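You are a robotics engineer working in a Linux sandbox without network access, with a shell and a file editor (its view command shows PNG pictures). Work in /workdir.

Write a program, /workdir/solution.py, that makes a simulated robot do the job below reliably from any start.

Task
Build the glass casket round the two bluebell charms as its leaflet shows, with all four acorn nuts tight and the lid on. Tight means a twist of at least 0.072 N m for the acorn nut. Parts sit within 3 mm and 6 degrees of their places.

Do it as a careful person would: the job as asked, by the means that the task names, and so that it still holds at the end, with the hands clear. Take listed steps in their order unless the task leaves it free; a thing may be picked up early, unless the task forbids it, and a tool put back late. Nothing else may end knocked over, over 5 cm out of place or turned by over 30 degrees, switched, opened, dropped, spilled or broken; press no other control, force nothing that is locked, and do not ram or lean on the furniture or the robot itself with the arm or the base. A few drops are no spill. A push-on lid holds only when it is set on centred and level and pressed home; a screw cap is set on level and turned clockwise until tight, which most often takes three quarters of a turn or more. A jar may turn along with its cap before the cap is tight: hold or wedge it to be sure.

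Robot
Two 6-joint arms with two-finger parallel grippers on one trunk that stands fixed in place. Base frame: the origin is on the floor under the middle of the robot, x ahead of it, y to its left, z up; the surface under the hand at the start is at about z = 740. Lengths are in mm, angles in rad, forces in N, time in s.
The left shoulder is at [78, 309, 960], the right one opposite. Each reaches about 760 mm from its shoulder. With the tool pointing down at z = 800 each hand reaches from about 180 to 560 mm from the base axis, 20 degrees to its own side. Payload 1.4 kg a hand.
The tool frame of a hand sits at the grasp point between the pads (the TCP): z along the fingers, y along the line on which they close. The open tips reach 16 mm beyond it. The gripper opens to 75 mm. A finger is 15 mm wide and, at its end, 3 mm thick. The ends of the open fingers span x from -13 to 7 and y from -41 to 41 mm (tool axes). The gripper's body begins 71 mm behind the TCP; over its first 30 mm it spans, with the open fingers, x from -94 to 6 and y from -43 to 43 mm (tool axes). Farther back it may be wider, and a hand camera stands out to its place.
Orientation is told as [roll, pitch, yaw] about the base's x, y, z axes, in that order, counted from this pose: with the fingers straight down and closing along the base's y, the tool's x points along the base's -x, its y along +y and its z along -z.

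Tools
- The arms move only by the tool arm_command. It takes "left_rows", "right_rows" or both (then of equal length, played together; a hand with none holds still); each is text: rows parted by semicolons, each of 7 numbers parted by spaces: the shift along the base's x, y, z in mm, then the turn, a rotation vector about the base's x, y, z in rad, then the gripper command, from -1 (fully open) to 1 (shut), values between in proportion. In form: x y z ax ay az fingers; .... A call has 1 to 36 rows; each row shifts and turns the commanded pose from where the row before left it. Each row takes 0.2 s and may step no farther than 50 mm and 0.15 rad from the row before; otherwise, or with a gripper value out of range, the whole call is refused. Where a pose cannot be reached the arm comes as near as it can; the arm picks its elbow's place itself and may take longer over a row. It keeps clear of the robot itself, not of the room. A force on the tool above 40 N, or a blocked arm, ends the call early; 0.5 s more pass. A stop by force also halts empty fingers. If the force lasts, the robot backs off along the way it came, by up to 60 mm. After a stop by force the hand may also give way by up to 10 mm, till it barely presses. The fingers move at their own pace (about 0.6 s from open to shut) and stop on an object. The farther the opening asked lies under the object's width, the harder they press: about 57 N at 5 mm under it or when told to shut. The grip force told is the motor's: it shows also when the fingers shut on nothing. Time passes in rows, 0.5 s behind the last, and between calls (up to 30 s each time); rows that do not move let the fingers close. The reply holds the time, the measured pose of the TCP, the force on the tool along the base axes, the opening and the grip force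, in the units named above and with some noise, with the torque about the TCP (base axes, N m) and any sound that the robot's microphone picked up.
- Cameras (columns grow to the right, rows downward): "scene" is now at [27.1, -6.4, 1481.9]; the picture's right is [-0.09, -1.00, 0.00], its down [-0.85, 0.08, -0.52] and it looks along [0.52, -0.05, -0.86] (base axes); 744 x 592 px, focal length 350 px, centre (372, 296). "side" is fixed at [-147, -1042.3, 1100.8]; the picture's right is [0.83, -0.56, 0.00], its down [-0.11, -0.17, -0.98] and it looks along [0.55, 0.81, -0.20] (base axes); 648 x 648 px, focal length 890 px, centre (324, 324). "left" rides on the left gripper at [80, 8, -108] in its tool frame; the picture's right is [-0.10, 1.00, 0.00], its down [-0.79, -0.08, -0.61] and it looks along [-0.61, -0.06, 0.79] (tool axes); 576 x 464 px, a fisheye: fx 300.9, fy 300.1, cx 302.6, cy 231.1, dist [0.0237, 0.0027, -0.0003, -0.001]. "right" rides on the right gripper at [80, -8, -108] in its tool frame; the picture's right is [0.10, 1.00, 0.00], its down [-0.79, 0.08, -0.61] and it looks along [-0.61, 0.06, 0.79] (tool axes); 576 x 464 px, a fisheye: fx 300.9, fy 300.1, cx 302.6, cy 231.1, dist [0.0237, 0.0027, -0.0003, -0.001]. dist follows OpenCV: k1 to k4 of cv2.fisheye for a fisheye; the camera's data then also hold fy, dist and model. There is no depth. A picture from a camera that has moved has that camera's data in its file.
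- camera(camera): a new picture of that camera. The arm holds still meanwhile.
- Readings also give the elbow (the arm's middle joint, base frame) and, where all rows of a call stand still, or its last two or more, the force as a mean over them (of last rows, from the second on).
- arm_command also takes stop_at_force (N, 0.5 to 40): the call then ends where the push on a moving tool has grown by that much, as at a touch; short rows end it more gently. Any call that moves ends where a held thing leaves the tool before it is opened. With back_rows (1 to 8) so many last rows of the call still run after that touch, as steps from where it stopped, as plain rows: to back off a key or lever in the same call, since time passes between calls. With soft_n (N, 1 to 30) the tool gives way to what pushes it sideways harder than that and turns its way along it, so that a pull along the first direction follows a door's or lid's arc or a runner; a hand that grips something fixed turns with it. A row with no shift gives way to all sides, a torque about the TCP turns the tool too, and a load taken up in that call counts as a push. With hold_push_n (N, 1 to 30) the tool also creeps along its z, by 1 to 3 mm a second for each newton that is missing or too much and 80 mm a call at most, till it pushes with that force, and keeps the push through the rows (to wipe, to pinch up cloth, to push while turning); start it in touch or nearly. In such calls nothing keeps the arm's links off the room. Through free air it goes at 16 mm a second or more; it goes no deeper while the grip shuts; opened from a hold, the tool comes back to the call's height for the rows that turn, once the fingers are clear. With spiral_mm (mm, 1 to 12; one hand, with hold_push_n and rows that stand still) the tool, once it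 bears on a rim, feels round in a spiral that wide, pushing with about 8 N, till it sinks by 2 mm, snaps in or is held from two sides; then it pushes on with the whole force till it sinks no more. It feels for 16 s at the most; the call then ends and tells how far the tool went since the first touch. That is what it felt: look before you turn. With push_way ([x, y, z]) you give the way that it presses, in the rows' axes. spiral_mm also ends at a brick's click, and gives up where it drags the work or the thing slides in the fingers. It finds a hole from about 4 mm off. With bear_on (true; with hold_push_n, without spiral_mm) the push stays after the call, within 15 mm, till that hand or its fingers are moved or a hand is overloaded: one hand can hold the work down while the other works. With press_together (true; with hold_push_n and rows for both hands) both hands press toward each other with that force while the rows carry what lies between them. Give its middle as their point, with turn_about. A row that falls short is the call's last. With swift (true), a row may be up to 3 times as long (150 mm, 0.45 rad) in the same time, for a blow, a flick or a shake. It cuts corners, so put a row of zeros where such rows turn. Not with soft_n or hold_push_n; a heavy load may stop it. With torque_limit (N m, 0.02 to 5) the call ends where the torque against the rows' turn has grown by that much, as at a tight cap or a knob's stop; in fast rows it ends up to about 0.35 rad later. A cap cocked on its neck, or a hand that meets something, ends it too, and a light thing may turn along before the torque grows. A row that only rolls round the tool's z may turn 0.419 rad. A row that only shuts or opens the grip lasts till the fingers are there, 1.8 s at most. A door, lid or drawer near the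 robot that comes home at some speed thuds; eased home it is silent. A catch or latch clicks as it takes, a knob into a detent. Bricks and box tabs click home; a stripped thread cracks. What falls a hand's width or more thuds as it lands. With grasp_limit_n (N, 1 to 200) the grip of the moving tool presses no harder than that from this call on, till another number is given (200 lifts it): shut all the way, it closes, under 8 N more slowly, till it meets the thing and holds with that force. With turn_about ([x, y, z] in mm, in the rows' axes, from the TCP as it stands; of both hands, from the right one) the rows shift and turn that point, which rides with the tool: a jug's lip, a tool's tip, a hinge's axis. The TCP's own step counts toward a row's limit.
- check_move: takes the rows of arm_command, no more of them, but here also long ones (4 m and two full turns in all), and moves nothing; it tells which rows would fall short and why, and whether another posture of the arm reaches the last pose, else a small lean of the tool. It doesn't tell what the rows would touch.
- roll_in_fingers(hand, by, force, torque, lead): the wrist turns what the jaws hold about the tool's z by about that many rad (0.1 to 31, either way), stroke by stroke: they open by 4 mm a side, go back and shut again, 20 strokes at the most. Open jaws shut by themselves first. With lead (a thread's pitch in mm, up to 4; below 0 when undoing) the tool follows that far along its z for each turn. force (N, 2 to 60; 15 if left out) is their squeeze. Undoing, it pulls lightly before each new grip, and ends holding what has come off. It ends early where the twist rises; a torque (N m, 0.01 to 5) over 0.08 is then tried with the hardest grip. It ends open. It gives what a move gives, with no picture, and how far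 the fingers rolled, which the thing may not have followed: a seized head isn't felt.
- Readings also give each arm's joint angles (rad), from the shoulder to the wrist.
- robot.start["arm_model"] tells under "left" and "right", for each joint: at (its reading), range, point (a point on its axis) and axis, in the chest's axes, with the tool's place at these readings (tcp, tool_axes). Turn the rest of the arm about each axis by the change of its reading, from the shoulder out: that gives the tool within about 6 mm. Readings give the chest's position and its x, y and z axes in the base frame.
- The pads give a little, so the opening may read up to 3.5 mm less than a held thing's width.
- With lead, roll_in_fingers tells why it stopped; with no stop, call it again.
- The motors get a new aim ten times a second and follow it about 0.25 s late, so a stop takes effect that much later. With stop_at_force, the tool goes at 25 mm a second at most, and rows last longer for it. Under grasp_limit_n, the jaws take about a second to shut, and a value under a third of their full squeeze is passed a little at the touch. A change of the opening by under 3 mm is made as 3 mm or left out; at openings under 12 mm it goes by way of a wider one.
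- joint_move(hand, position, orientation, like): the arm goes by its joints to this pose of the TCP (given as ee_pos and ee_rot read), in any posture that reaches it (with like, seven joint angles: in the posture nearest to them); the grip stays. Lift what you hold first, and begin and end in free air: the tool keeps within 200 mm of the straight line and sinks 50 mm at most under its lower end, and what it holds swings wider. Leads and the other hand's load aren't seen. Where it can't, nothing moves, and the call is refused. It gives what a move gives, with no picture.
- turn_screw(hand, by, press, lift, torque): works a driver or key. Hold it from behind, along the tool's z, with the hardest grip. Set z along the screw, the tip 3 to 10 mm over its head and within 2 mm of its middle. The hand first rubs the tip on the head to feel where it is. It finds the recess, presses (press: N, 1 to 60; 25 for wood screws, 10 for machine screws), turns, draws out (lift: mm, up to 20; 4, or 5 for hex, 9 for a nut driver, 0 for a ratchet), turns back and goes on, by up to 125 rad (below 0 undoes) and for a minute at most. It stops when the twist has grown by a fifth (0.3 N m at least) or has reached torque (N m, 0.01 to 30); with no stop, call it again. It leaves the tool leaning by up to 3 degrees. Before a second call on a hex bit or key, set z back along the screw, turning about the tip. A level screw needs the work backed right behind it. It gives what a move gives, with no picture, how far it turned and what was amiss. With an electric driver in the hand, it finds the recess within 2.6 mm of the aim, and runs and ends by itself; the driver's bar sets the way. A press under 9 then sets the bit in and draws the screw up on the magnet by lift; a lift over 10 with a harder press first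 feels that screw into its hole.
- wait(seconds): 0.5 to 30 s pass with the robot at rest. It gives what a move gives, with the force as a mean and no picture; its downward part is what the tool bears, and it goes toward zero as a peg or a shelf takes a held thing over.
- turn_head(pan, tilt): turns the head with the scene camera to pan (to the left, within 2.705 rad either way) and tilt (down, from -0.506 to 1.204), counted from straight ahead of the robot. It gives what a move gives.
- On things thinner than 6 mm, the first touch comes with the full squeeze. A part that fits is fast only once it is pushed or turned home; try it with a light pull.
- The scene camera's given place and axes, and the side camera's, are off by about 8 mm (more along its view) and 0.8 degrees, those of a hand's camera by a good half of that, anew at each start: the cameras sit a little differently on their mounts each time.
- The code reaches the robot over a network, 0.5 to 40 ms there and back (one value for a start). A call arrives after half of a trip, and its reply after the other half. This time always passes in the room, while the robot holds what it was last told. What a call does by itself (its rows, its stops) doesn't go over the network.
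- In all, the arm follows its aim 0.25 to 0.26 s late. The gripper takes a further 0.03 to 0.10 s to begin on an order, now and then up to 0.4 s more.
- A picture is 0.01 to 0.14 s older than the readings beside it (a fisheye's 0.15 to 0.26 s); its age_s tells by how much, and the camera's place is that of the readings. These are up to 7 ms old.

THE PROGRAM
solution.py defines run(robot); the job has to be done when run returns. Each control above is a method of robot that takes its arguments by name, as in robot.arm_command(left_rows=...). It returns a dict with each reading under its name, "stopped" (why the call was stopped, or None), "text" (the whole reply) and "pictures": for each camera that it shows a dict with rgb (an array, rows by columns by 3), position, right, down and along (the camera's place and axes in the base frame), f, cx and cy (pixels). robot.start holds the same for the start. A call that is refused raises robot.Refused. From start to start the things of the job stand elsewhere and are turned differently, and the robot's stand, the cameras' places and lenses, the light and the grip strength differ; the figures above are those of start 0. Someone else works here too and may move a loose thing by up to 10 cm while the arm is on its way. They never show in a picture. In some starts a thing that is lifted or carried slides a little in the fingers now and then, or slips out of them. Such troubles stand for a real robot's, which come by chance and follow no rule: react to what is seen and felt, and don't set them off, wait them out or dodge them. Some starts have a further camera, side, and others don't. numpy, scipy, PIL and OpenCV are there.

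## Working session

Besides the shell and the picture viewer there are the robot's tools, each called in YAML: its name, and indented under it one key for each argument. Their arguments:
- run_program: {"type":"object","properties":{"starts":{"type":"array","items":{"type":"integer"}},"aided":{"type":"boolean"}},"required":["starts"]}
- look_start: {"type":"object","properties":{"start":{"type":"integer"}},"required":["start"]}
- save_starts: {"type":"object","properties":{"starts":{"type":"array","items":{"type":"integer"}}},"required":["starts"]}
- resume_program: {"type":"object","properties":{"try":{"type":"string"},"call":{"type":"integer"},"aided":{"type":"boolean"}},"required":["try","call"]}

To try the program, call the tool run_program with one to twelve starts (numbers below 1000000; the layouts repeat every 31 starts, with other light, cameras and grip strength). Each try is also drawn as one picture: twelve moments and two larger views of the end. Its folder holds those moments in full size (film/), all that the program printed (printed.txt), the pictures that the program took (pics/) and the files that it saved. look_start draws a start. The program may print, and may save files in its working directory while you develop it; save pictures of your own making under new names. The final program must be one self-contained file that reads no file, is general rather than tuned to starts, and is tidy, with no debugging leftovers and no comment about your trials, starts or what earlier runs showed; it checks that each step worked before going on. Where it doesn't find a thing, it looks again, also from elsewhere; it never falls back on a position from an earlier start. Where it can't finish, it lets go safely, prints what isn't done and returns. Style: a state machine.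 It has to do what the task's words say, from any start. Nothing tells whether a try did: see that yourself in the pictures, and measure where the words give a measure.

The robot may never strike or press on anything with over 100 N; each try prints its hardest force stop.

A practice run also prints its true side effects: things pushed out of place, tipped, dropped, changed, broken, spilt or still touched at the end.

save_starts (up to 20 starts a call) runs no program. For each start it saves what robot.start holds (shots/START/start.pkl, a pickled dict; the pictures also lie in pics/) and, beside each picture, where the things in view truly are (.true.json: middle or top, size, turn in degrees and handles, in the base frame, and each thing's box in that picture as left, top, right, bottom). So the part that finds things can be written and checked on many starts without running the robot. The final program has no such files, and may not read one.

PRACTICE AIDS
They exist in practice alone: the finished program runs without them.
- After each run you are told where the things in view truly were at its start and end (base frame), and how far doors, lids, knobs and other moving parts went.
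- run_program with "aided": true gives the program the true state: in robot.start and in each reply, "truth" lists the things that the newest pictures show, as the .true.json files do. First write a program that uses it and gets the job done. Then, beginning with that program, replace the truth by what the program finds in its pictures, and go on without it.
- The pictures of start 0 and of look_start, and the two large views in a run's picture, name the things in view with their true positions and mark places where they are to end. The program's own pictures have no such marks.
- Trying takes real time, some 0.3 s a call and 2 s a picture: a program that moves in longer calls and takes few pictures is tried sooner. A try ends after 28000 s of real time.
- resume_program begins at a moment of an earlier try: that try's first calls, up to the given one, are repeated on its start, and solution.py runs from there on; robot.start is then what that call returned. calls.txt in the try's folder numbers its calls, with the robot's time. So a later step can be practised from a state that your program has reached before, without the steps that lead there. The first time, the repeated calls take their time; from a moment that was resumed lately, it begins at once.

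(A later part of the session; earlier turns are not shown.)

```bash
cd /workdir; ls; wc -l src/*.py dev/*.py
```

```text
an4.py
an5.py
build.py
bund.py
cal1.py
cal2.py
cal3.py
cmp.py
crop.py
dev
dry.py
dry_all.txt
dry_out.txt
e1.py
e2.py
e3.py
e4.py
ed.py
g_base.pkl
g_base.py
g_fing.pkl
g_fing.py
g_rest.py
kin.py
layouts.pkl
layouts.py
lib.py
lint.py
lst.py
mklay.py
mont.py
ov.pkl
pics
runs
shots
show.py
solution.py
src
src_031
src_036
start0
sv.py
t.py
t2.py
t3.py
t4.py
t5.py
t6.py
t7.py
t8.py
zoff.py
   181 src/a_geometry.py
   309 src/b_vision.py
   189 src/c_shapes.py
   284 src/d_arm.py
   261 src/e_scene.py
   178 src/f_chart.py
   109 src/f_sight.py
   110 src/f_small.py
   232 src/g_handling.py
   213 src/g_survey.py
   311 src/h_worker.py
   170 src/i_reach.py
   219 src/j_nuts.py
   311 src/k_builder.py
    79 dev/base0.py
    92 dev/dbg.py
    19 dev/e1.py
    47 dev/e2.py
    37 dev/e3.py
    13 dev/e4.py
    32 dev/e5.py
    17 dev/e6.py
    26 dev/e7.py
     4 dev/e8.py
   118 dev/fit0.py
    16 dev/main.py
    44 dev/vis0.py
    33 dev/x1.py
    15 dev/x10.py
    23 dev/x11.py
    27 dev/x12.py
    23 dev/x13.py
     7 dev/x14.py
    24 dev/x2.py
    28 dev/x3.py
    27 dev/x4.py
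     8 dev/x5.py
    13 dev/x6.py
    23 dev/x7.py
    20 dev/x8.py
    26 dev/x9.py
  3918 total
```

```bash
cd /workdir; cat src/a_geometry.py src/b_vision.py src/c_shapes.py
```

```text
"""Builds the glass casket: cushion, charms, panes, rim, acorn nuts, lid.

Lengths are in mm, angles in rad. A pose is a 4 x 4 matrix in the base frame.
"""
import copy
import itertools

import cv2
import numpy as np
from scipy.ndimage import map_coordinates
from scipy.spatial import cKDTree

TABLE = 740.0
DEG = np.pi / 180
DOWN = np.diag([-1.0, 1.0, -1.0])
UP = np.array([0.0, 0.0, 1.0])
norm = np.linalg.norm


class Trouble(Exception):
    """A step did not work out; the state machine decides what to try next."""


class Lost(Trouble):
    """A part is not where it was last seen."""

    def __init__(self, thing, why="is not where it was"):
        super().__init__("the %s %s" % (thing.kind, why))
        self.thing = thing


# ---------------------------------------------------------------- poses

def rot(v):
    return cv2.Rodrigues(np.array(v, float))[0]


def log(R):
    return cv2.Rodrigues(np.array(R, float))[0].ravel()


def rx(a):
    c, s = np.cos(a), np.sin(a)
    return np.array([[1, 0, 0], [0, c, -s], [0, s, c]])


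def ry(a):
    c, s = np.cos(a), np.sin(a)
    return np.array([[c, 0, s], [0, 1, 0], [-s, 0, c]])


def rz(a):
    c, s = np.cos(a), np.sin(a)
    return np.array([[c, -s, 0], [s, c, 0], [0, 0, 1]])


def pose(R=None, p=(0, 0, 0)):
    T = np.eye(4)
    T[:3, 3] = p
    if R is not None:
        T[:3, :3] = R
    return T


def inv(T):
    return pose(T[:3, :3].T, -T[:3, :3].T @ T[:3, 3])


def apply(T, P):
    return np.asarray(P, float) @ T[:3, :3].T + T[:3, 3]


def shift(x=0.0, y=0.0, z=0.0):
    return pose(None, (x, y, z))


def flat(x, y, z, yaw):
    return pose(rz(yaw), (x, y, z))


def twist(v):
    return pose(rot(v[3:]), v[:3])


def between(A, B):
    """Shift and turn, along the base's axes, that bring pose A to pose B."""
    return np.r_[B[:3, 3] - A[:3, 3], log(B[:3, :3] @ A[:3, :3].T)]


def moved(T, step):
    return pose(rot(step[3:]) @ T[:3, :3], T[:3, 3] + step[:3])


def heading(T):
    return np.arctan2(T[1, 0] - T[0, 1], T[0, 0] + T[1, 1])


def slant(T):
    return np.arccos(np.clip(T[2, 2], -1, 1))


def wrap(a, period=2 * np.pi):
    return (a + period / 2) % period - period / 2


def unit(v):
    return np.asarray(v, float) / (norm(v) + 1e-12)


def levelled(T):
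    return flat(*T[:3, 3], heading(T))


def rigid_match(before, after):
    """The shift and turn on the table that best brings points to their new places."""
    a, b = ((points - points.mean(0)) @ (1, 1j, 0) for points in (before, after))
    turn = np.angle((b * a.conj()).sum())
    return flat(*(after.mean(0) - rz(turn) @ before.mean(0))[:2], 0, turn)


def hand_pose(p, yaw, tilt=0.0, lean=0.0):
    """Tool pose; tilt swings the fingers away from the camera, lean to the side."""
    return pose(rz(yaw) @ ry(-tilt) @ rx(lean) @ DOWN, p)


# ---------------------------------------------------------------- arm kinematics

JOINT_LOW = np.array([-2.583, -1.535, 0.035, -1.535, 0.035, -2.059])
JOINT_HIGH = np.array([3.019, 2.059, 3.054, 1.535, 3.106, 2.059])
UPPER_ARM, FOREARM, WRIST = 264.0, np.array([245.0, 0, 60]), 74.0
WRIST_TO_TCP = np.array([-44.0, 0, -166.3])
LINK_MASS = np.array([0, 1.3, 1.0, 0.45, 0.35, 0.6])


def shoulder(side):
    return np.array([60.0, 300.0 * side, 960.0])


def chain(side, q):
    """The tool pose, and a point on and the direction of each joint's axis."""
    points, axes = np.zeros((6, 3)), np.zeros((6, 3))
    R, points[0], axes[0] = rz(-side * q[0]), shoulder(side), -side * UP
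    points[1], axes[1:4] = points[0] + 20 * R[:, 0], R[:, 1]
    R = R @ ry(q[1])
    points[2] = points[1] + UPPER_ARM * R[:, 2]
    R = R @ ry(q[2] - np.pi / 2)
    points[3] = points[2] + R @ FOREARM
    R = R @ ry(q[3] - np.pi / 2)
    points[4:], axes[4] = points[3] - WRIST * R[:, 2], side * R[:, 0]
    R = R @ rx(side * (q[4] - np.pi / 2)) @ rz(side * q[5])
    axes[5] = side * R[:, 2]
    return pose(R @ DOWN, points[5] + R @ WRIST_TO_TCP), points, axes


def forward(side, q):
    return chain(side, q)[0]


def inverse(side, T):
    """Joint angles for a tool pose, and the reach that the arm has to spare there."""
    w = apply(T, WRIST_TO_TCP) - shoulder(side)
    azimuth = np.arctan2(w[1], w[0])
    M = rz(-azimuth) @ T[:3, :3] @ DOWN
    pitch, roll = np.arctan2(M[0, 2], M[2, 2]), np.arcsin(np.clip(-M[1, 2], -1, 1))
    N = (ry(pitch) @ rx(roll)).T @ M
    x, z = np.hypot(w[0], w[1]) - 20 + WRIST * np.sin(pitch), w[2] + WRIST * np.cos(pitch)
    a, b, d = UPPER_ARM, norm(FOREARM), np.hypot(x, z)
    bend = np.arccos(np.clip((d * d - a * a - b * b) / (2 * a * b), -1, 1))
    lift = np.arctan2(x, z) - np.arctan2(b * np.sin(bend), a + b * np.cos(bend))
    elbow = bend + np.arctan2(FOREARM[2], FOREARM[0])
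    return np.array([-side * azimuth, lift, elbow, pitch - lift - elbow + np.pi,
                     side * roll + np.pi / 2, side * np.arctan2(N[1, 0], N[0, 0])]), a + b - d


def gravity_torques(side, q):
    T, points, axes = chain(side, q)
    centres = (points + np.vstack([points[1:], apply(T, (-35, 0, -90))])) / 2
    centres[5] = apply(T, (-35, 0, -90))
    mass = np.cumsum(LINK_MASS[::-1])[::-1, None]
    moment = np.cumsum((centres * LINK_MASS[:, None])[::-1], 0)[::-1] - mass * points
    return 9.8e-3 * (moment[:, 0] * axes[:, 1] - moment[:, 1] * axes[:, 0])


# ---------------------------------------------------------------- pictures

class View:
    """A picture with its lens and the camera's pose."""

    def __init__(self, picture):
        self.picture, self.rgb = picture, picture["rgb"]
        self.focal = np.array([picture["f"], picture.get("fy", picture["f"])])
        self.centre = np.array([picture["cx"], picture["cy"]])
        self.dist = picture.get("dist")
        axes = np.array([picture["right"], picture["down"], picture["along"]], float).T
        self.pose = pose(rot(log(axes)), picture["position"])
        self.size = np.array(self.rgb.shape[1::-1])
        self.image = cv2.GaussianBlur(self.rgb.astype(np.float32), (0, 0), 0.6)
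        self.hidden, self.maps = np.zeros(self.rgb.shape[:2], np.uint8), None
        if self.dist is not None:
            self.hidden[norm(np.indices(self.size).T - self.centre, axis=2) > 1.06 * self.focal[0]] = 1

    def _stretch(self, angle):
        t, k = np.minimum(angle * angle, 2.5), self.dist
        return 1 + t * (k[0] + t * (k[1] + t * (k[2] + t * k[3])))

    def project(self, P):
        """Pixels of points that are given in the camera's frame."""
        if self.dist is None:
            scale = 1 / np.maximum(P[..., 2], 1e-3)
        else:
            r = np.maximum(np.hypot(P[..., 0], P[..., 1]), 1e-9)
            angle = np.arctan2(r, P[..., 2])
            scale = angle * self._stretch(angle) / r
        return self.centre + self.focal * P[..., :2] * scale[..., None]

    def pixel(self, P):
        return self.project(apply(inv(self.pose), P))

    def ray(self, uv):
        xy = (np.asarray(uv, float) - self.centre) / self.focal
        r = np.maximum(norm(xy, axis=-1, keepdims=True), 1e-9)
        angle = np.arctan(r) if self.dist is None else r
        if self.dist is not None:
            for _ in range(8):
                angle = r / self._stretch(angle)
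        return np.concatenate([xy / r * np.sin(angle), np.cos(angle)], -1)

    def on_level(self, uv, z):
        d = self.ray(uv) @ self.pose[:3, :3].T
        return self.pose[:3, 3] + d * (z - self.pose[2, 3]) / d[..., 2:]

    def sample(self, uv, image=None):
        image = self.image if image is None else image
        grid = uv.reshape(-1, uv.shape[-2], 2).astype(np.float32)
        out = cv2.remap(image, grid, None, cv2.INTER_LINEAR, borderMode=cv2.BORDER_REPLICATE)
        return out.reshape(uv.shape[:-1] + image.shape[2:])

    def shows(self, uv):
        inside = ((uv > 3) & (uv < self.size - 4)).all(-1)
        at = np.clip(np.round(uv), 0, self.size - 1).astype(int)
        return inside & (self.hidden[at[..., 1], at[..., 0]] == 0)

    def hide(self, P, margin=3):
        """Marks the outline of a convex body (corners in the camera's frame) as not to be used."""
        ahead, behind = P[P[:, 2] >= 5], P[P[:, 2] < 5]
        if not len(ahead):
            return
        P = np.vstack([ahead] + [a + (b - a) * (a[2] - 5) / (a[2] - b[2]) for a in ahead for b in behind])
        corners = P[cv2.convexHull((100 * P[:, :2] / P[:, 2:]).astype(np.float32), returnPoints=False).ravel()]
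        corners, steps = corners / norm(corners, axis=1)[:, None], np.linspace(0, 1, 12)[:-1, None]
        edge = corners[:, None] * (1 - steps) + np.roll(corners, -1, 0)[:, None] * steps
        outline = np.round(self.project(edge.reshape(-1, 3))).astype(np.int32)
        cv2.fillPoly(self.hidden, [outline], 1)
        cv2.polylines(self.hidden, [outline], True, 1, 2 * margin + 1)

    def brass(self, gain=200):
        """The same view, showing only how yellow each pixel is."""
        return self.showing(gain * (self.image[..., 1] - self.image[..., 2]) / (self.image.sum(2) + 6))

    def showing(self, grey):
        view = copy.copy(self)
        view.image, view.maps = np.repeat(grey[..., None], 3, 2), None
        return view

    def lit(self, place, radius=35.0):
        """The same view, brightened so that the surroundings of that place are of middling brightness."""
        a = np.arange(60) * 2.4
        uv = self.pixel(place + radius * np.sqrt(a / a[-1])[:, None] * np.c_[np.cos(a), np.sin(a), 0 * a])
        uv, view = uv[self.shows(uv)], copy.copy(self)
        if len(uv):
            gain = np.clip(130 / (np.median(self.sample(uv[None]).mean(2)) + 1), 1, 4)
            view.image, view.maps = self.image * np.float32(gain), None
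        return view

    def without(self, *bodies, margin=3):
        """The same view with the outlines of convex bodies (corners in the base frame) left out."""
        view = copy.copy(self)
        view.hidden, view.maps = self.hidden.copy(), None
        for body in bodies:
            view.hide(apply(inv(self.pose), body), margin)
        return view


# ---------------------------------------------------------------- edge models

def box_corners(low, high):
    return np.array(list(itertools.product(*zip(low, high))), float)


class Shape:
    """The edges of a thing as sample points, with boxes that may hide them."""

    def __init__(self):
        self.points, self.tangents = np.zeros((0, 3)), np.zeros((0, 3))
        self.rods, self.boxes = [], []

    def _add(self, points, tangents):
        self.points = np.vstack([self.points, points])
        self.tangents = np.vstack([self.tangents, tangents])

    def line(self, a, b, count, trim=1.0):
        a, b = np.array(a, float), np.array(b, float)
        length, along = norm(b - a), unit(b - a)
        at = np.linspace(trim, length - trim, count) if count > 1 else np.array([length / 2])
        self._add(a + at[:, None] * along, np.tile(along, (count, 1)))

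    def loop(self, corners, z, counts, trim=1.0):
        for i, a in enumerate(corners):
            self.line([*a, z], [*corners[(i + 1) % len(corners)], z], counts[i % len(counts)], trim)

    def rectangle(self, x, y, z, counts):
        self.loop([(-x, -y), (x, -y), (x, y), (-x, y)], z, counts, 3)

    def circle(self, centre, radius, count, half_arc=np.pi):
        a = (2 * np.arange(count) + 1 - count) * half_arc / count
        self._add(np.array(centre) + radius * np.c_[np.cos(a), np.sin(a), 0 * a],
                  np.c_[-np.sin(a), np.cos(a), 0 * a])

    def rod(self, a, b, radius, count):
        self.rods.append((np.array(a, float), np.array(b, float), radius, count))

    def box(self, a, b):
        self.boxes.append((np.minimum(a, b), np.maximum(a, b)))

    def join(self, other, T, edges=True):
        """Takes in another shape that sits square to this one, at pose T."""
        for corners in other.boxes:
            self.box(*apply(T, corners))
        if edges:
            self._add(apply(T, other.points), other.tangents @ T[:3, :3].T)
            self.rods += [(*apply(T, (a, b)), radius, count) for a, b, radius, count in other.rods]
        return self

    def edges(self, eye):
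        """Points and tangents of the edges that an eye at that place sees."""
        points, tangents = [self.points], [self.tangents]
        for a, b, radius, count in self.rods:
            along = unit(b - a)
            toward = eye - a - along * ((eye - a) @ along)
            sine = radius / norm(toward)
            aside = np.cross(along, unit(toward)) * np.sqrt(max(1 - sine * sine, 0))
            for s in (1, -1):
                points.append(np.linspace(a, b, count) + radius * (s * aside + unit(toward) * sine))
                tangents.append(np.tile(along, (count, 1)))
        points, tangents = np.vstack(points), np.vstack(tangents)
        if not self.boxes:
            return points, tangents
        low, high = np.array(self.boxes).transpose(1, 0, 2)
        d = (eye - points)[:, None] + 1e-7
        a, b = (low + 0.12 - points[:, None]) / d, (high - 0.12 - points[:, None]) / d
        enter, leave = np.minimum(a, b).max(2), np.maximum(a, b).min(2)
        seen = ~((leave > np.maximum(enter, 0)) & (enter < 1)).any(1)
        return points[seen], tangents[seen]


def turned(profile):
    a = np.arange(40) * np.pi / 20
    return np.vstack([np.c_[r * np.cos(a), r * np.sin(a), z + 0 * a] for z, r in profile])


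class Convex(Shape):
    """A convex body, given by points on its skin: its outline counts as an edge, too."""

    def __init__(self, skin):
        super().__init__()
        self.skin = skin

    def edges(self, eye):
        ahead = unit(self.skin.mean(0) - eye)
        across = unit(np.cross(ahead, np.eye(3)[abs(ahead).argmin()]))
        rays = self.skin - eye
        seen = np.c_[rays @ across, rays @ np.cross(ahead, across)] / (rays @ ahead)[:, None] * 1000
        hull = cv2.convexHull(seen.astype(np.float32), returnPoints=False).ravel()
        hull = np.r_[hull, hull[0]]
        run = np.r_[0, np.cumsum(norm(np.diff(seen[hull], axis=0), axis=1))]
        at = (np.arange(48) + np.array([[0], [-0.4], [0.4]])) * run[-1] / 48 % run[-1]
        outline, before, after = np.stack([np.interp(at, run, c) for c in self.skin[hull].T], -1)
        tangents = after - before - np.outer((after - before) @ ahead, ahead)
        points, inner = super().edges(eye)
        return np.vstack([outline, points]), np.vstack([tangents / norm(tangents, axis=1)[:, None], inner])


def edge_pixels(view, shape, T):
    """Usable edge points of a shape at pose T, with their pixels, tangents and normals."""
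    points, tangents = shape.edges(apply(inv(T), view.pose[:3, 3]))
    seen = inv(view.pose) @ T
    uv = view.project(apply(seen, points))
    along = view.project(apply(seen, points + 0.2 * tangents)) - uv
    length = norm(along, axis=1)
    keep = view.shows(uv) & (length * norm(seen[:3, 3]) > 12)
    along = along[keep] / length[keep, None]
    return points[keep], uv[keep], along, np.c_[-along[:, 1], along[:, 0]]


def nearest_edges(view, uv, along, normal, span, sigma):
    """Offset along the normal, and weight, of the likeliest colour step near each pixel."""
    offsets = np.arange(-span - 1.5, span + 1.51, 0.5)
    grid = uv[:, None] + offsets[None, :, None] * normal[:, None]
    profile = sum(view.sample(grid + s * along[:, None]) for s in (-1, 0, 1)) / 3
    step = norm(profile[:, 2:] - profile[:, :-2], axis=2)
    mid, offsets = step[:, 1:-1], offsets[2:-2]
    peak = (mid >= step[:, :-2]) & (mid > step[:, 2:])
    merit = peak * mid / (mid + 15) * np.exp(-0.5 * (offsets / sigma) ** 2)
    i, j = np.arange(len(uv)), merit.argmax(1)
    a, b, c = step[i, j], step[i, j + 1], step[i, j + 2]
    found = (merit[i, j] > 0) & (b > 4)
    return found * (offsets[j] + 0.25 * (a - c) / np.minimum(a - 2 * b + c, -1e-6)), found * b / (b + 15)


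class Fit:
    """A shape's pose, how well it fits, on how many points, and how sure it is."""

    def __init__(self, T, score=0.0, count=0, information=None):
        self.pose, self.score, self.count, self.information = T, score, count, information


def best(fits):
    return max(fits, key=lambda fit: fit.score, default=Fit(None))


FREE = (20, 20, 20, 0.15, 0.15, 0.15)


def refine(views, shape, T, spread=FREE, span=8, prior=None, axes=np.eye(3)):
    """Moves a shape from T until its edges lie on those of the pictures, held to `prior` within `spread`."""
    prior, axes = T if prior is None else prior, np.kron(np.eye(2), axes)
    stiffness = axes @ np.diag(1 / np.square(spread)) @ axes.T
    steps = np.diag([0.01] * 3 + [1e-4] * 3)
    for reach, sigma in ((8, 6), (6, 4), (4, 3), (3, 2), (2, 1.5), (2, 1), (2, 1)):
        if reach > span:
            continue
        matches = []
        for view in views:
            points, uv, along, normal = edge_pixels(view, shape, T)
            if len(points) >= 12:
                offset, strength = nearest_edges(view, uv, along, normal, reach, sigma)
                matches.append((view, points, uv + offset[:, None] * normal, normal, strength, offset))
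        if not matches:
            return Fit(T)
        strength, offset = (np.concatenate([match[i] for match in matches]) for i in (4, 5))
        for _ in range(2):
            trials = [T] + [moved(T, step) for step in steps]
            miss = np.hstack([((view.pixel(np.array([apply(A, points) for A in trials])) - target) * normal).sum(2)
                              for view, points, target, normal, _, _ in matches])
            J = (miss[1:] - miss[0]).T / steps.diagonal()
            weight = strength / (1 + (miss[0] / (0.4 * sigma)) ** 2) / (0.5 * sigma) ** 2
            information = J.T @ (J * weight[:, None])
            pull = J.T @ (weight * miss[0]) + stiffness @ between(prior, T)
            T = moved(T, -np.linalg.solve(information + stiffness, pull))
    return Fit(T, (strength * np.exp(-0.5 * (offset / 0.6) ** 2)).mean(), len(offset), information)


def edge_maps(view):
    """Edge strength of the picture for eight directions of the normal."""
    if view.maps is None:
        gx, gy = (cv2.Sobel(view.image, cv2.CV_32F, *d, scale=1 / 8) for d in ((1, 0), (0, 1)))
        xx, xy, yy = (gx * gx).sum(2), (gx * gy).sum(2), (gy * gy).sum(2)
        across = [np.sqrt(abs(xx * np.cos(a) ** 2 + xy * np.sin(2 * a) + yy * np.sin(a) ** 2))
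                  for a in np.arange(8) * np.pi / 8]
        clean = [np.maximum(across[i] - across[i - 4], 0) * (view.hidden == 0) for i in range(8)]
        view.maps = [cv2.GaussianBlur((c / (c + 8)).astype(np.float32), (0, 0), 1.2) for c in clean]
    return view.maps


def slide(view, shape, guesses, span, level=False):
    """Slides each guessed pose over the picture, or on its level, to where it fits best; best ones first."""
    maps, found = [np.pad(m, span) for m in edge_maps(view)], []
    for T in guesses:
        points, uv, _, normal = edge_pixels(view, shape, T)
        if len(uv) < 12:
            continue
        bins = np.round(np.arctan2(normal[:, 1], normal[:, 0]) * 8 / np.pi).astype(int) % 8
        total = sum(maps[b][y:y + 2 * span + 1, x:x + 2 * span + 1]
                    for (x, y), b in zip(np.round(uv).astype(int), bins))
        move = np.array(np.unravel_index(total.argmax(), total.shape))[::-1] - span
        middle = uv.mean(0)
        if level:
            height = apply(T, points)[:, 2].mean()
            change = shift(*(view.on_level(middle + move, height) - view.on_level(middle, height)))
        else:
            change = view.pose @ pose(rot(np.cross(view.ray(middle), view.ray(middle + move)))) @ inv(view.pose)
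        found.append((total.max() / (len(uv) + 20), change @ T))
    return [T for _, T in sorted(found, key=lambda f: -f[0])]


def search(view, shape, T, span, turns=(-0.08, -0.04, 0, 0.04, 0.08), scales=(0.95, 1, 1.05), **options):
    """Fits a shape that lies within `span` pixels of pose T."""
    sight = T[:3, 3] - view.pose[:3, 3]
    guesses = [moved(T, np.r_[sight * (scale - 1), 0, 0, turn]) for turn in turns for scale in scales]
    return best(refine([view], shape, guess, **options) for guess in slide(view, shape, guesses, span)[:3])


# ---------------------------------------------------------------- the parts (origin: middle of the underside)

CORNERS = np.array([(1, 1), (-1, 1), (-1, -1), (1, -1)])
STUDS = CORNERS * (57.0, 37.0)
FLOOR, POST_TOP, STUD_TOP = 11.6, 58.0, 67.0
BOARD, RIM_THICK, RIM_REST = 8.0, 4.0, 17.0
PANE_HEIGHT, PANE_PITCH = 45.5, 48.0
RECESS, RECESS_FLOOR, BAIL = 26.2, 10.0, np.array([30.3, 0, 4.5])
LEAFLET_LEAN = 0.6
NUT_PROFILE = ((0, 5.6), (0.6, 6.2), (7.8, 6.2), (10.2, 5.3), (12.5, 4.5), (14.8, 3.05), (17.1, 0.3))


def base_shape(upright_edges=(0, 1, 2, 5, 6, 7, 10, 11)):
    shape = Shape()
    shape.box((-64.75, -44.8, 7.8), (64.75, 44.8, FLOOR))
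    for z in (7.8, FLOOR):
        shape.rectangle(64.75, 44.8, z, (20, 14))
    o, s, d = 6, 1.9, 2.6
    section = np.array([(o, o), (-o, o), (-o, s), (-d, s), (-d, -s), (-o, -s),
                        (-o, -o), (-s, -o), (-s, -d), (s, -d), (s, -o), (o, -o)])
    for sign, stud in zip(CORNERS, STUDS):
        outline = stud + section * sign
        shape.loop(outline, POST_TOP, (5, 2, 1, 1, 1, 2, 2, 1, 1, 1, 2, 5), 1.2)
        for i in upright_edges:
            shape.line([*outline[i], FLOOR], [*outline[i], POST_TOP], 9, 3)
        for a, b in (((-d, -d), (o, o)), ((-o, s), (o, o)), ((s, -o), (o, o)), ((-o, -o), (-s, -s))):
            shape.box([*(stud + sign * a), FLOOR], [*(stud + sign * b), POST_TOP])
        shape.rod([*stud, POST_TOP + 2], [*stud, STUD_TOP - 2], 2, 4)
        shape.box([*(stud - 1.3), POST_TOP], [*(stud + 1.3), STUD_TOP])
    for sign in (1, -1):
        shape.rod((-35, sign * 30.8, 12.7), (35, sign * 30.8, 12.7), 0.85, 14)
        shape.rod((sign * 50.7, -17, 12.7), (sign * 50.7, 17, 12.7), 0.85, 8)
    return shape


def rim_shape():
    shape = Shape()
    for z in (0.5, RIM_THICK):
        shape.rectangle(63.85, 43.9, z, (20, 14))
        shape.rectangle(51.1, 31.05, z, (16, 10))
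    for sign in (1, -1):
        shape.box((-63.85, sign * 31.05, 0.5), (63.85, sign * 43.9, RIM_THICK))
        shape.box((sign * 51.1, -43.9, 0.5), (sign * 63.85, 43.9, RIM_THICK))
    for stud in STUDS:
        shape.circle([*stud, RIM_THICK], 2.4, 8)
    return shape


def lid_shape():
    shape, x, y, c = Shape(), 56, 36, 11
    outline = [(c - x, -y), (x - c, -y), (x, c - y), (x, y - c), (x - c, y), (c - x, y), (-x, y - c), (-x, c - y)]
    shape.loop(outline, 10, (18, 3, 10, 3), 1.5)
    shape.rectangle(46, 26, 10, (16, 10))
    for sign in (1, -1):
        shape.box((c - x, sign * 26, 6), (x - c, sign * y, 10))
        shape.box((sign * 46, c - y, 6), (sign * x, y - c, 10))
    shape.box((-4.5, -4.5, 14), (4.5, 4.5, 26))
    shape.rod((0, 0, 20), (0, 0, 24.5), 7, 5)
    return shape


def cushion_shape():
    shape = Shape()
    shape.rectangle(49, 29, 12, (18, 10))
    shape.rectangle(48.4, 28.4, 0.3, (18, 10))
    shape.box((-49, -29, 7), (49, 29, 12))
    shape.box((-48.4, -28.4, 0.3), (48.4, 28.4, 8))
    for sign in (1, -1):
        shape.circle((sign * RECESS, 0, 12), 18.4, 24)
    return shape


def disc_shape():
    shape = Convex(turned(((0, 16.4), (0.6, 17), (7.35, 17), (7.75, 16.6))))
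    shape.circle((0, 0, 7.75), 14.7, 24)
    return shape


def nut_shape():
    shape = Convex(turned(NUT_PROFILE))
    shape.box((-6, -6, -1), (6, 6, 17))
    return shape


def add_bail(shape):
    """A charm's bail points along x."""
    shape.circle((BAIL[0], 0, BAIL[2]), 4.9, 12, 2.3)
    shape.rod((19, 0, BAIL[2]), (25, 0, BAIL[2]), 2, 4)
    shape.box((-12, -12, 0), (16.5, 12, 7.5))
    return shape


def add_pane(shape, half, y=0.0, z=0.0, covered=0.0):
    top, frame = z + PANE_HEIGHT, 3.3
    for s in (1, -1):
        face = y + 1.5 * s
        shape.line((-half, face, top), (half, face, top), 12, 3)
        shape.line((-half, face, top - frame), (half, face, top - frame), 12, 4)
        for end in (half, -half, half - frame, frame - half):
            shape.line((end, face, z + covered), (end, face, top), 7, 4)
        shape.box((s * half, y - 1.5, z), (s * (half - frame), y + 1.5, top))
    shape.box((-half, y - 1.5, top - frame), (half, y + 1.5, top))


def rack_shape(halves=(34, 54, 34, 54)):
    shape = Shape()
    shape.rectangle(64.7, 94.6, BOARD, (16, 22))
    for k, half in enumerate(halves):
        y = (k - 1.5) * PANE_PITCH
        if half:
            add_pane(shape, half, y, BOARD, 2)
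        for s in (1, -1):
            for side, z in ((2.27, 19.6), (7.9, 19.6), (7.9, BOARD)):
                shape.line((-28.5, y + s * side, z), (28.5, y + s * side, z), 8, 2)
            shape.box((-28.5, y + s * 2.27, BOARD), (28.5, y + s * 7.9, 19.6))
    return shape


# ---------------------------------------------------------------- the gripper (tool frame)

FINGER_INNER = np.array([(5.78, 0.19, 15.71), (-4.23, 0.2, 15.88), (-16.82, 0.22, 2.19), (-49.52, 2.44, -33.7)])
FINGER_OUTER = np.array([(6.71, 2.53, 16.95), (6.77, 7.67, -11.6), (6.85, 15.44, -30.44),
                         (6.67, 23.58, -49.58), (3.13, 26.12, -64.26)])
CAMERA_AXES = np.array([[-0.0975, -0.7874, -0.6087], [0.9952, -0.0771, -0.0596], [0, -0.6116, 0.7912]])


def nominal_mount(side):
    mirror = np.diag([1, side, 1]) @ CAMERA_AXES @ np.diag([side, 1, 1])
    return pose(rot(log(mirror)), (80, 8 * side, -108))


def open_gripper_shape(side):
    shape = Shape()
    for s in (1, -1):
        inner, outer = ((edge + (0, 37.5, 0)) * (1, s * side, 1) for edge in (FINGER_INNER, FINGER_OUTER))
        for i, count in enumerate((4, 10) if s > 0 else (4, 10, 8)):
            shape.line(inner[i], inner[i + 1], count, 2)
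        for i, count in enumerate((12, 8, 8, 4) if s > 0 else (12, 8, 8)):
            shape.line(outer[i], outer[i + 1], count, 2)
    shape.line((7.35, 10 * side, -63.8), (7.35, 26 * side, -63.8), 8, 0)
    shape.line((-0.22, -16 * side, -70.31), (-0.22, 0, -70.31), 8, 0)
    return shape


def gripper_solids(gap):
    """Convex pieces that cover the gripper as its own camera sees it."""
    tip = np.vstack([FINGER_INNER[:3], FINGER_OUTER[:2], (6.8, 0.5, -11.6), (-28, 1, -11.6)])
    root = np.vstack([FINGER_OUTER[1:], tip[-2:], FINGER_INNER[3], (6.8, 3, -72), (-94, 3, -66), (6.8, 26, -72)])
    fingers = [(piece + (0, gap / 2, 0)) * (1, s, 1) for s in (1, -1) for piece in (tip, root)]
    return fingers + [box_corners((-60, -43, -110), (8, 43, -63))]


def gripper_points():
    """Points on one finger (shut, at y > 0) and on the rest of the hand, for keeping clear of things."""
    finger = []
    for z in (16, 13, 10, 6, 2, -3, -8, -14, -20, -27, -34, -42, -50, -58, -66):
        rear = np.interp(-z, (-16, -2, 34, 50, 62), (-4.5, -17, -50, -72, -94))
        thick = np.interp(-z, (-16, 12, 30, 50, 64), (2.8, 7.7, 15.4, 23.6, 26))
        xs = np.linspace(rear, 6.8, int((6.8 - rear) / 6) + 2)
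        finger += [(x, y, z) for x in xs for y in (0.2, thick)]
        finger += [(x, y, z) for x in (rear, 6.8) for y in np.arange(5, thick - 2, 6)]
    body = list(itertools.product(np.linspace(-94, 7, 9), np.linspace(-43, 43, 8), (-71,)))
    body += itertools.product((-94, -44, 7), (-43, 0, 43), (-86, -101))
    body += [(-44 + 33 * np.cos(a), 33 * np.sin(a), z) for a in np.arange(8) * np.pi / 4 for z in (-130, -170, -210)]
    camera = box_corners((-14, -14, -24), (14, 14, 2)) @ CAMERA_AXES.T + (80, 0, -108)
    camera = np.vstack([camera + (0, y, 0) for y in (-8, 8)])
    return np.array(finger), np.vstack([body, camera])


FINGER_POINTS, BODY_POINTS = gripper_points()
BULK_POINTS = np.vstack([BODY_POINTS, FINGER_POINTS[FINGER_POINTS[:, 2] < -30]])


WRIST_POINTS = np.array(list(itertools.product((60, 100), (-30, 30), (-30, 45))) + list(itertools.product((-40, 40), (-40, 40), (45, 110))))


def placed(side, T, points):
    """Points of the hand at pose T, and those of the wrist's motors behind it."""
    wrist = apply(T, WRIST_TO_TCP)
    across = unit(np.cross(UP, wrist - shoulder(side)))
    outward = unit(np.cross(T[:3, 2], across))
    return np.vstack([apply(T, points), wrist + WRIST_POINTS @ (outward, across, np.cross(outward, across))])


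def hand_points(gap):
    finger = FINGER_POINTS + (0, gap / 2, 0)
    return np.vstack([finger, finger * (1, -1, 1), BODY_POINTS])
```

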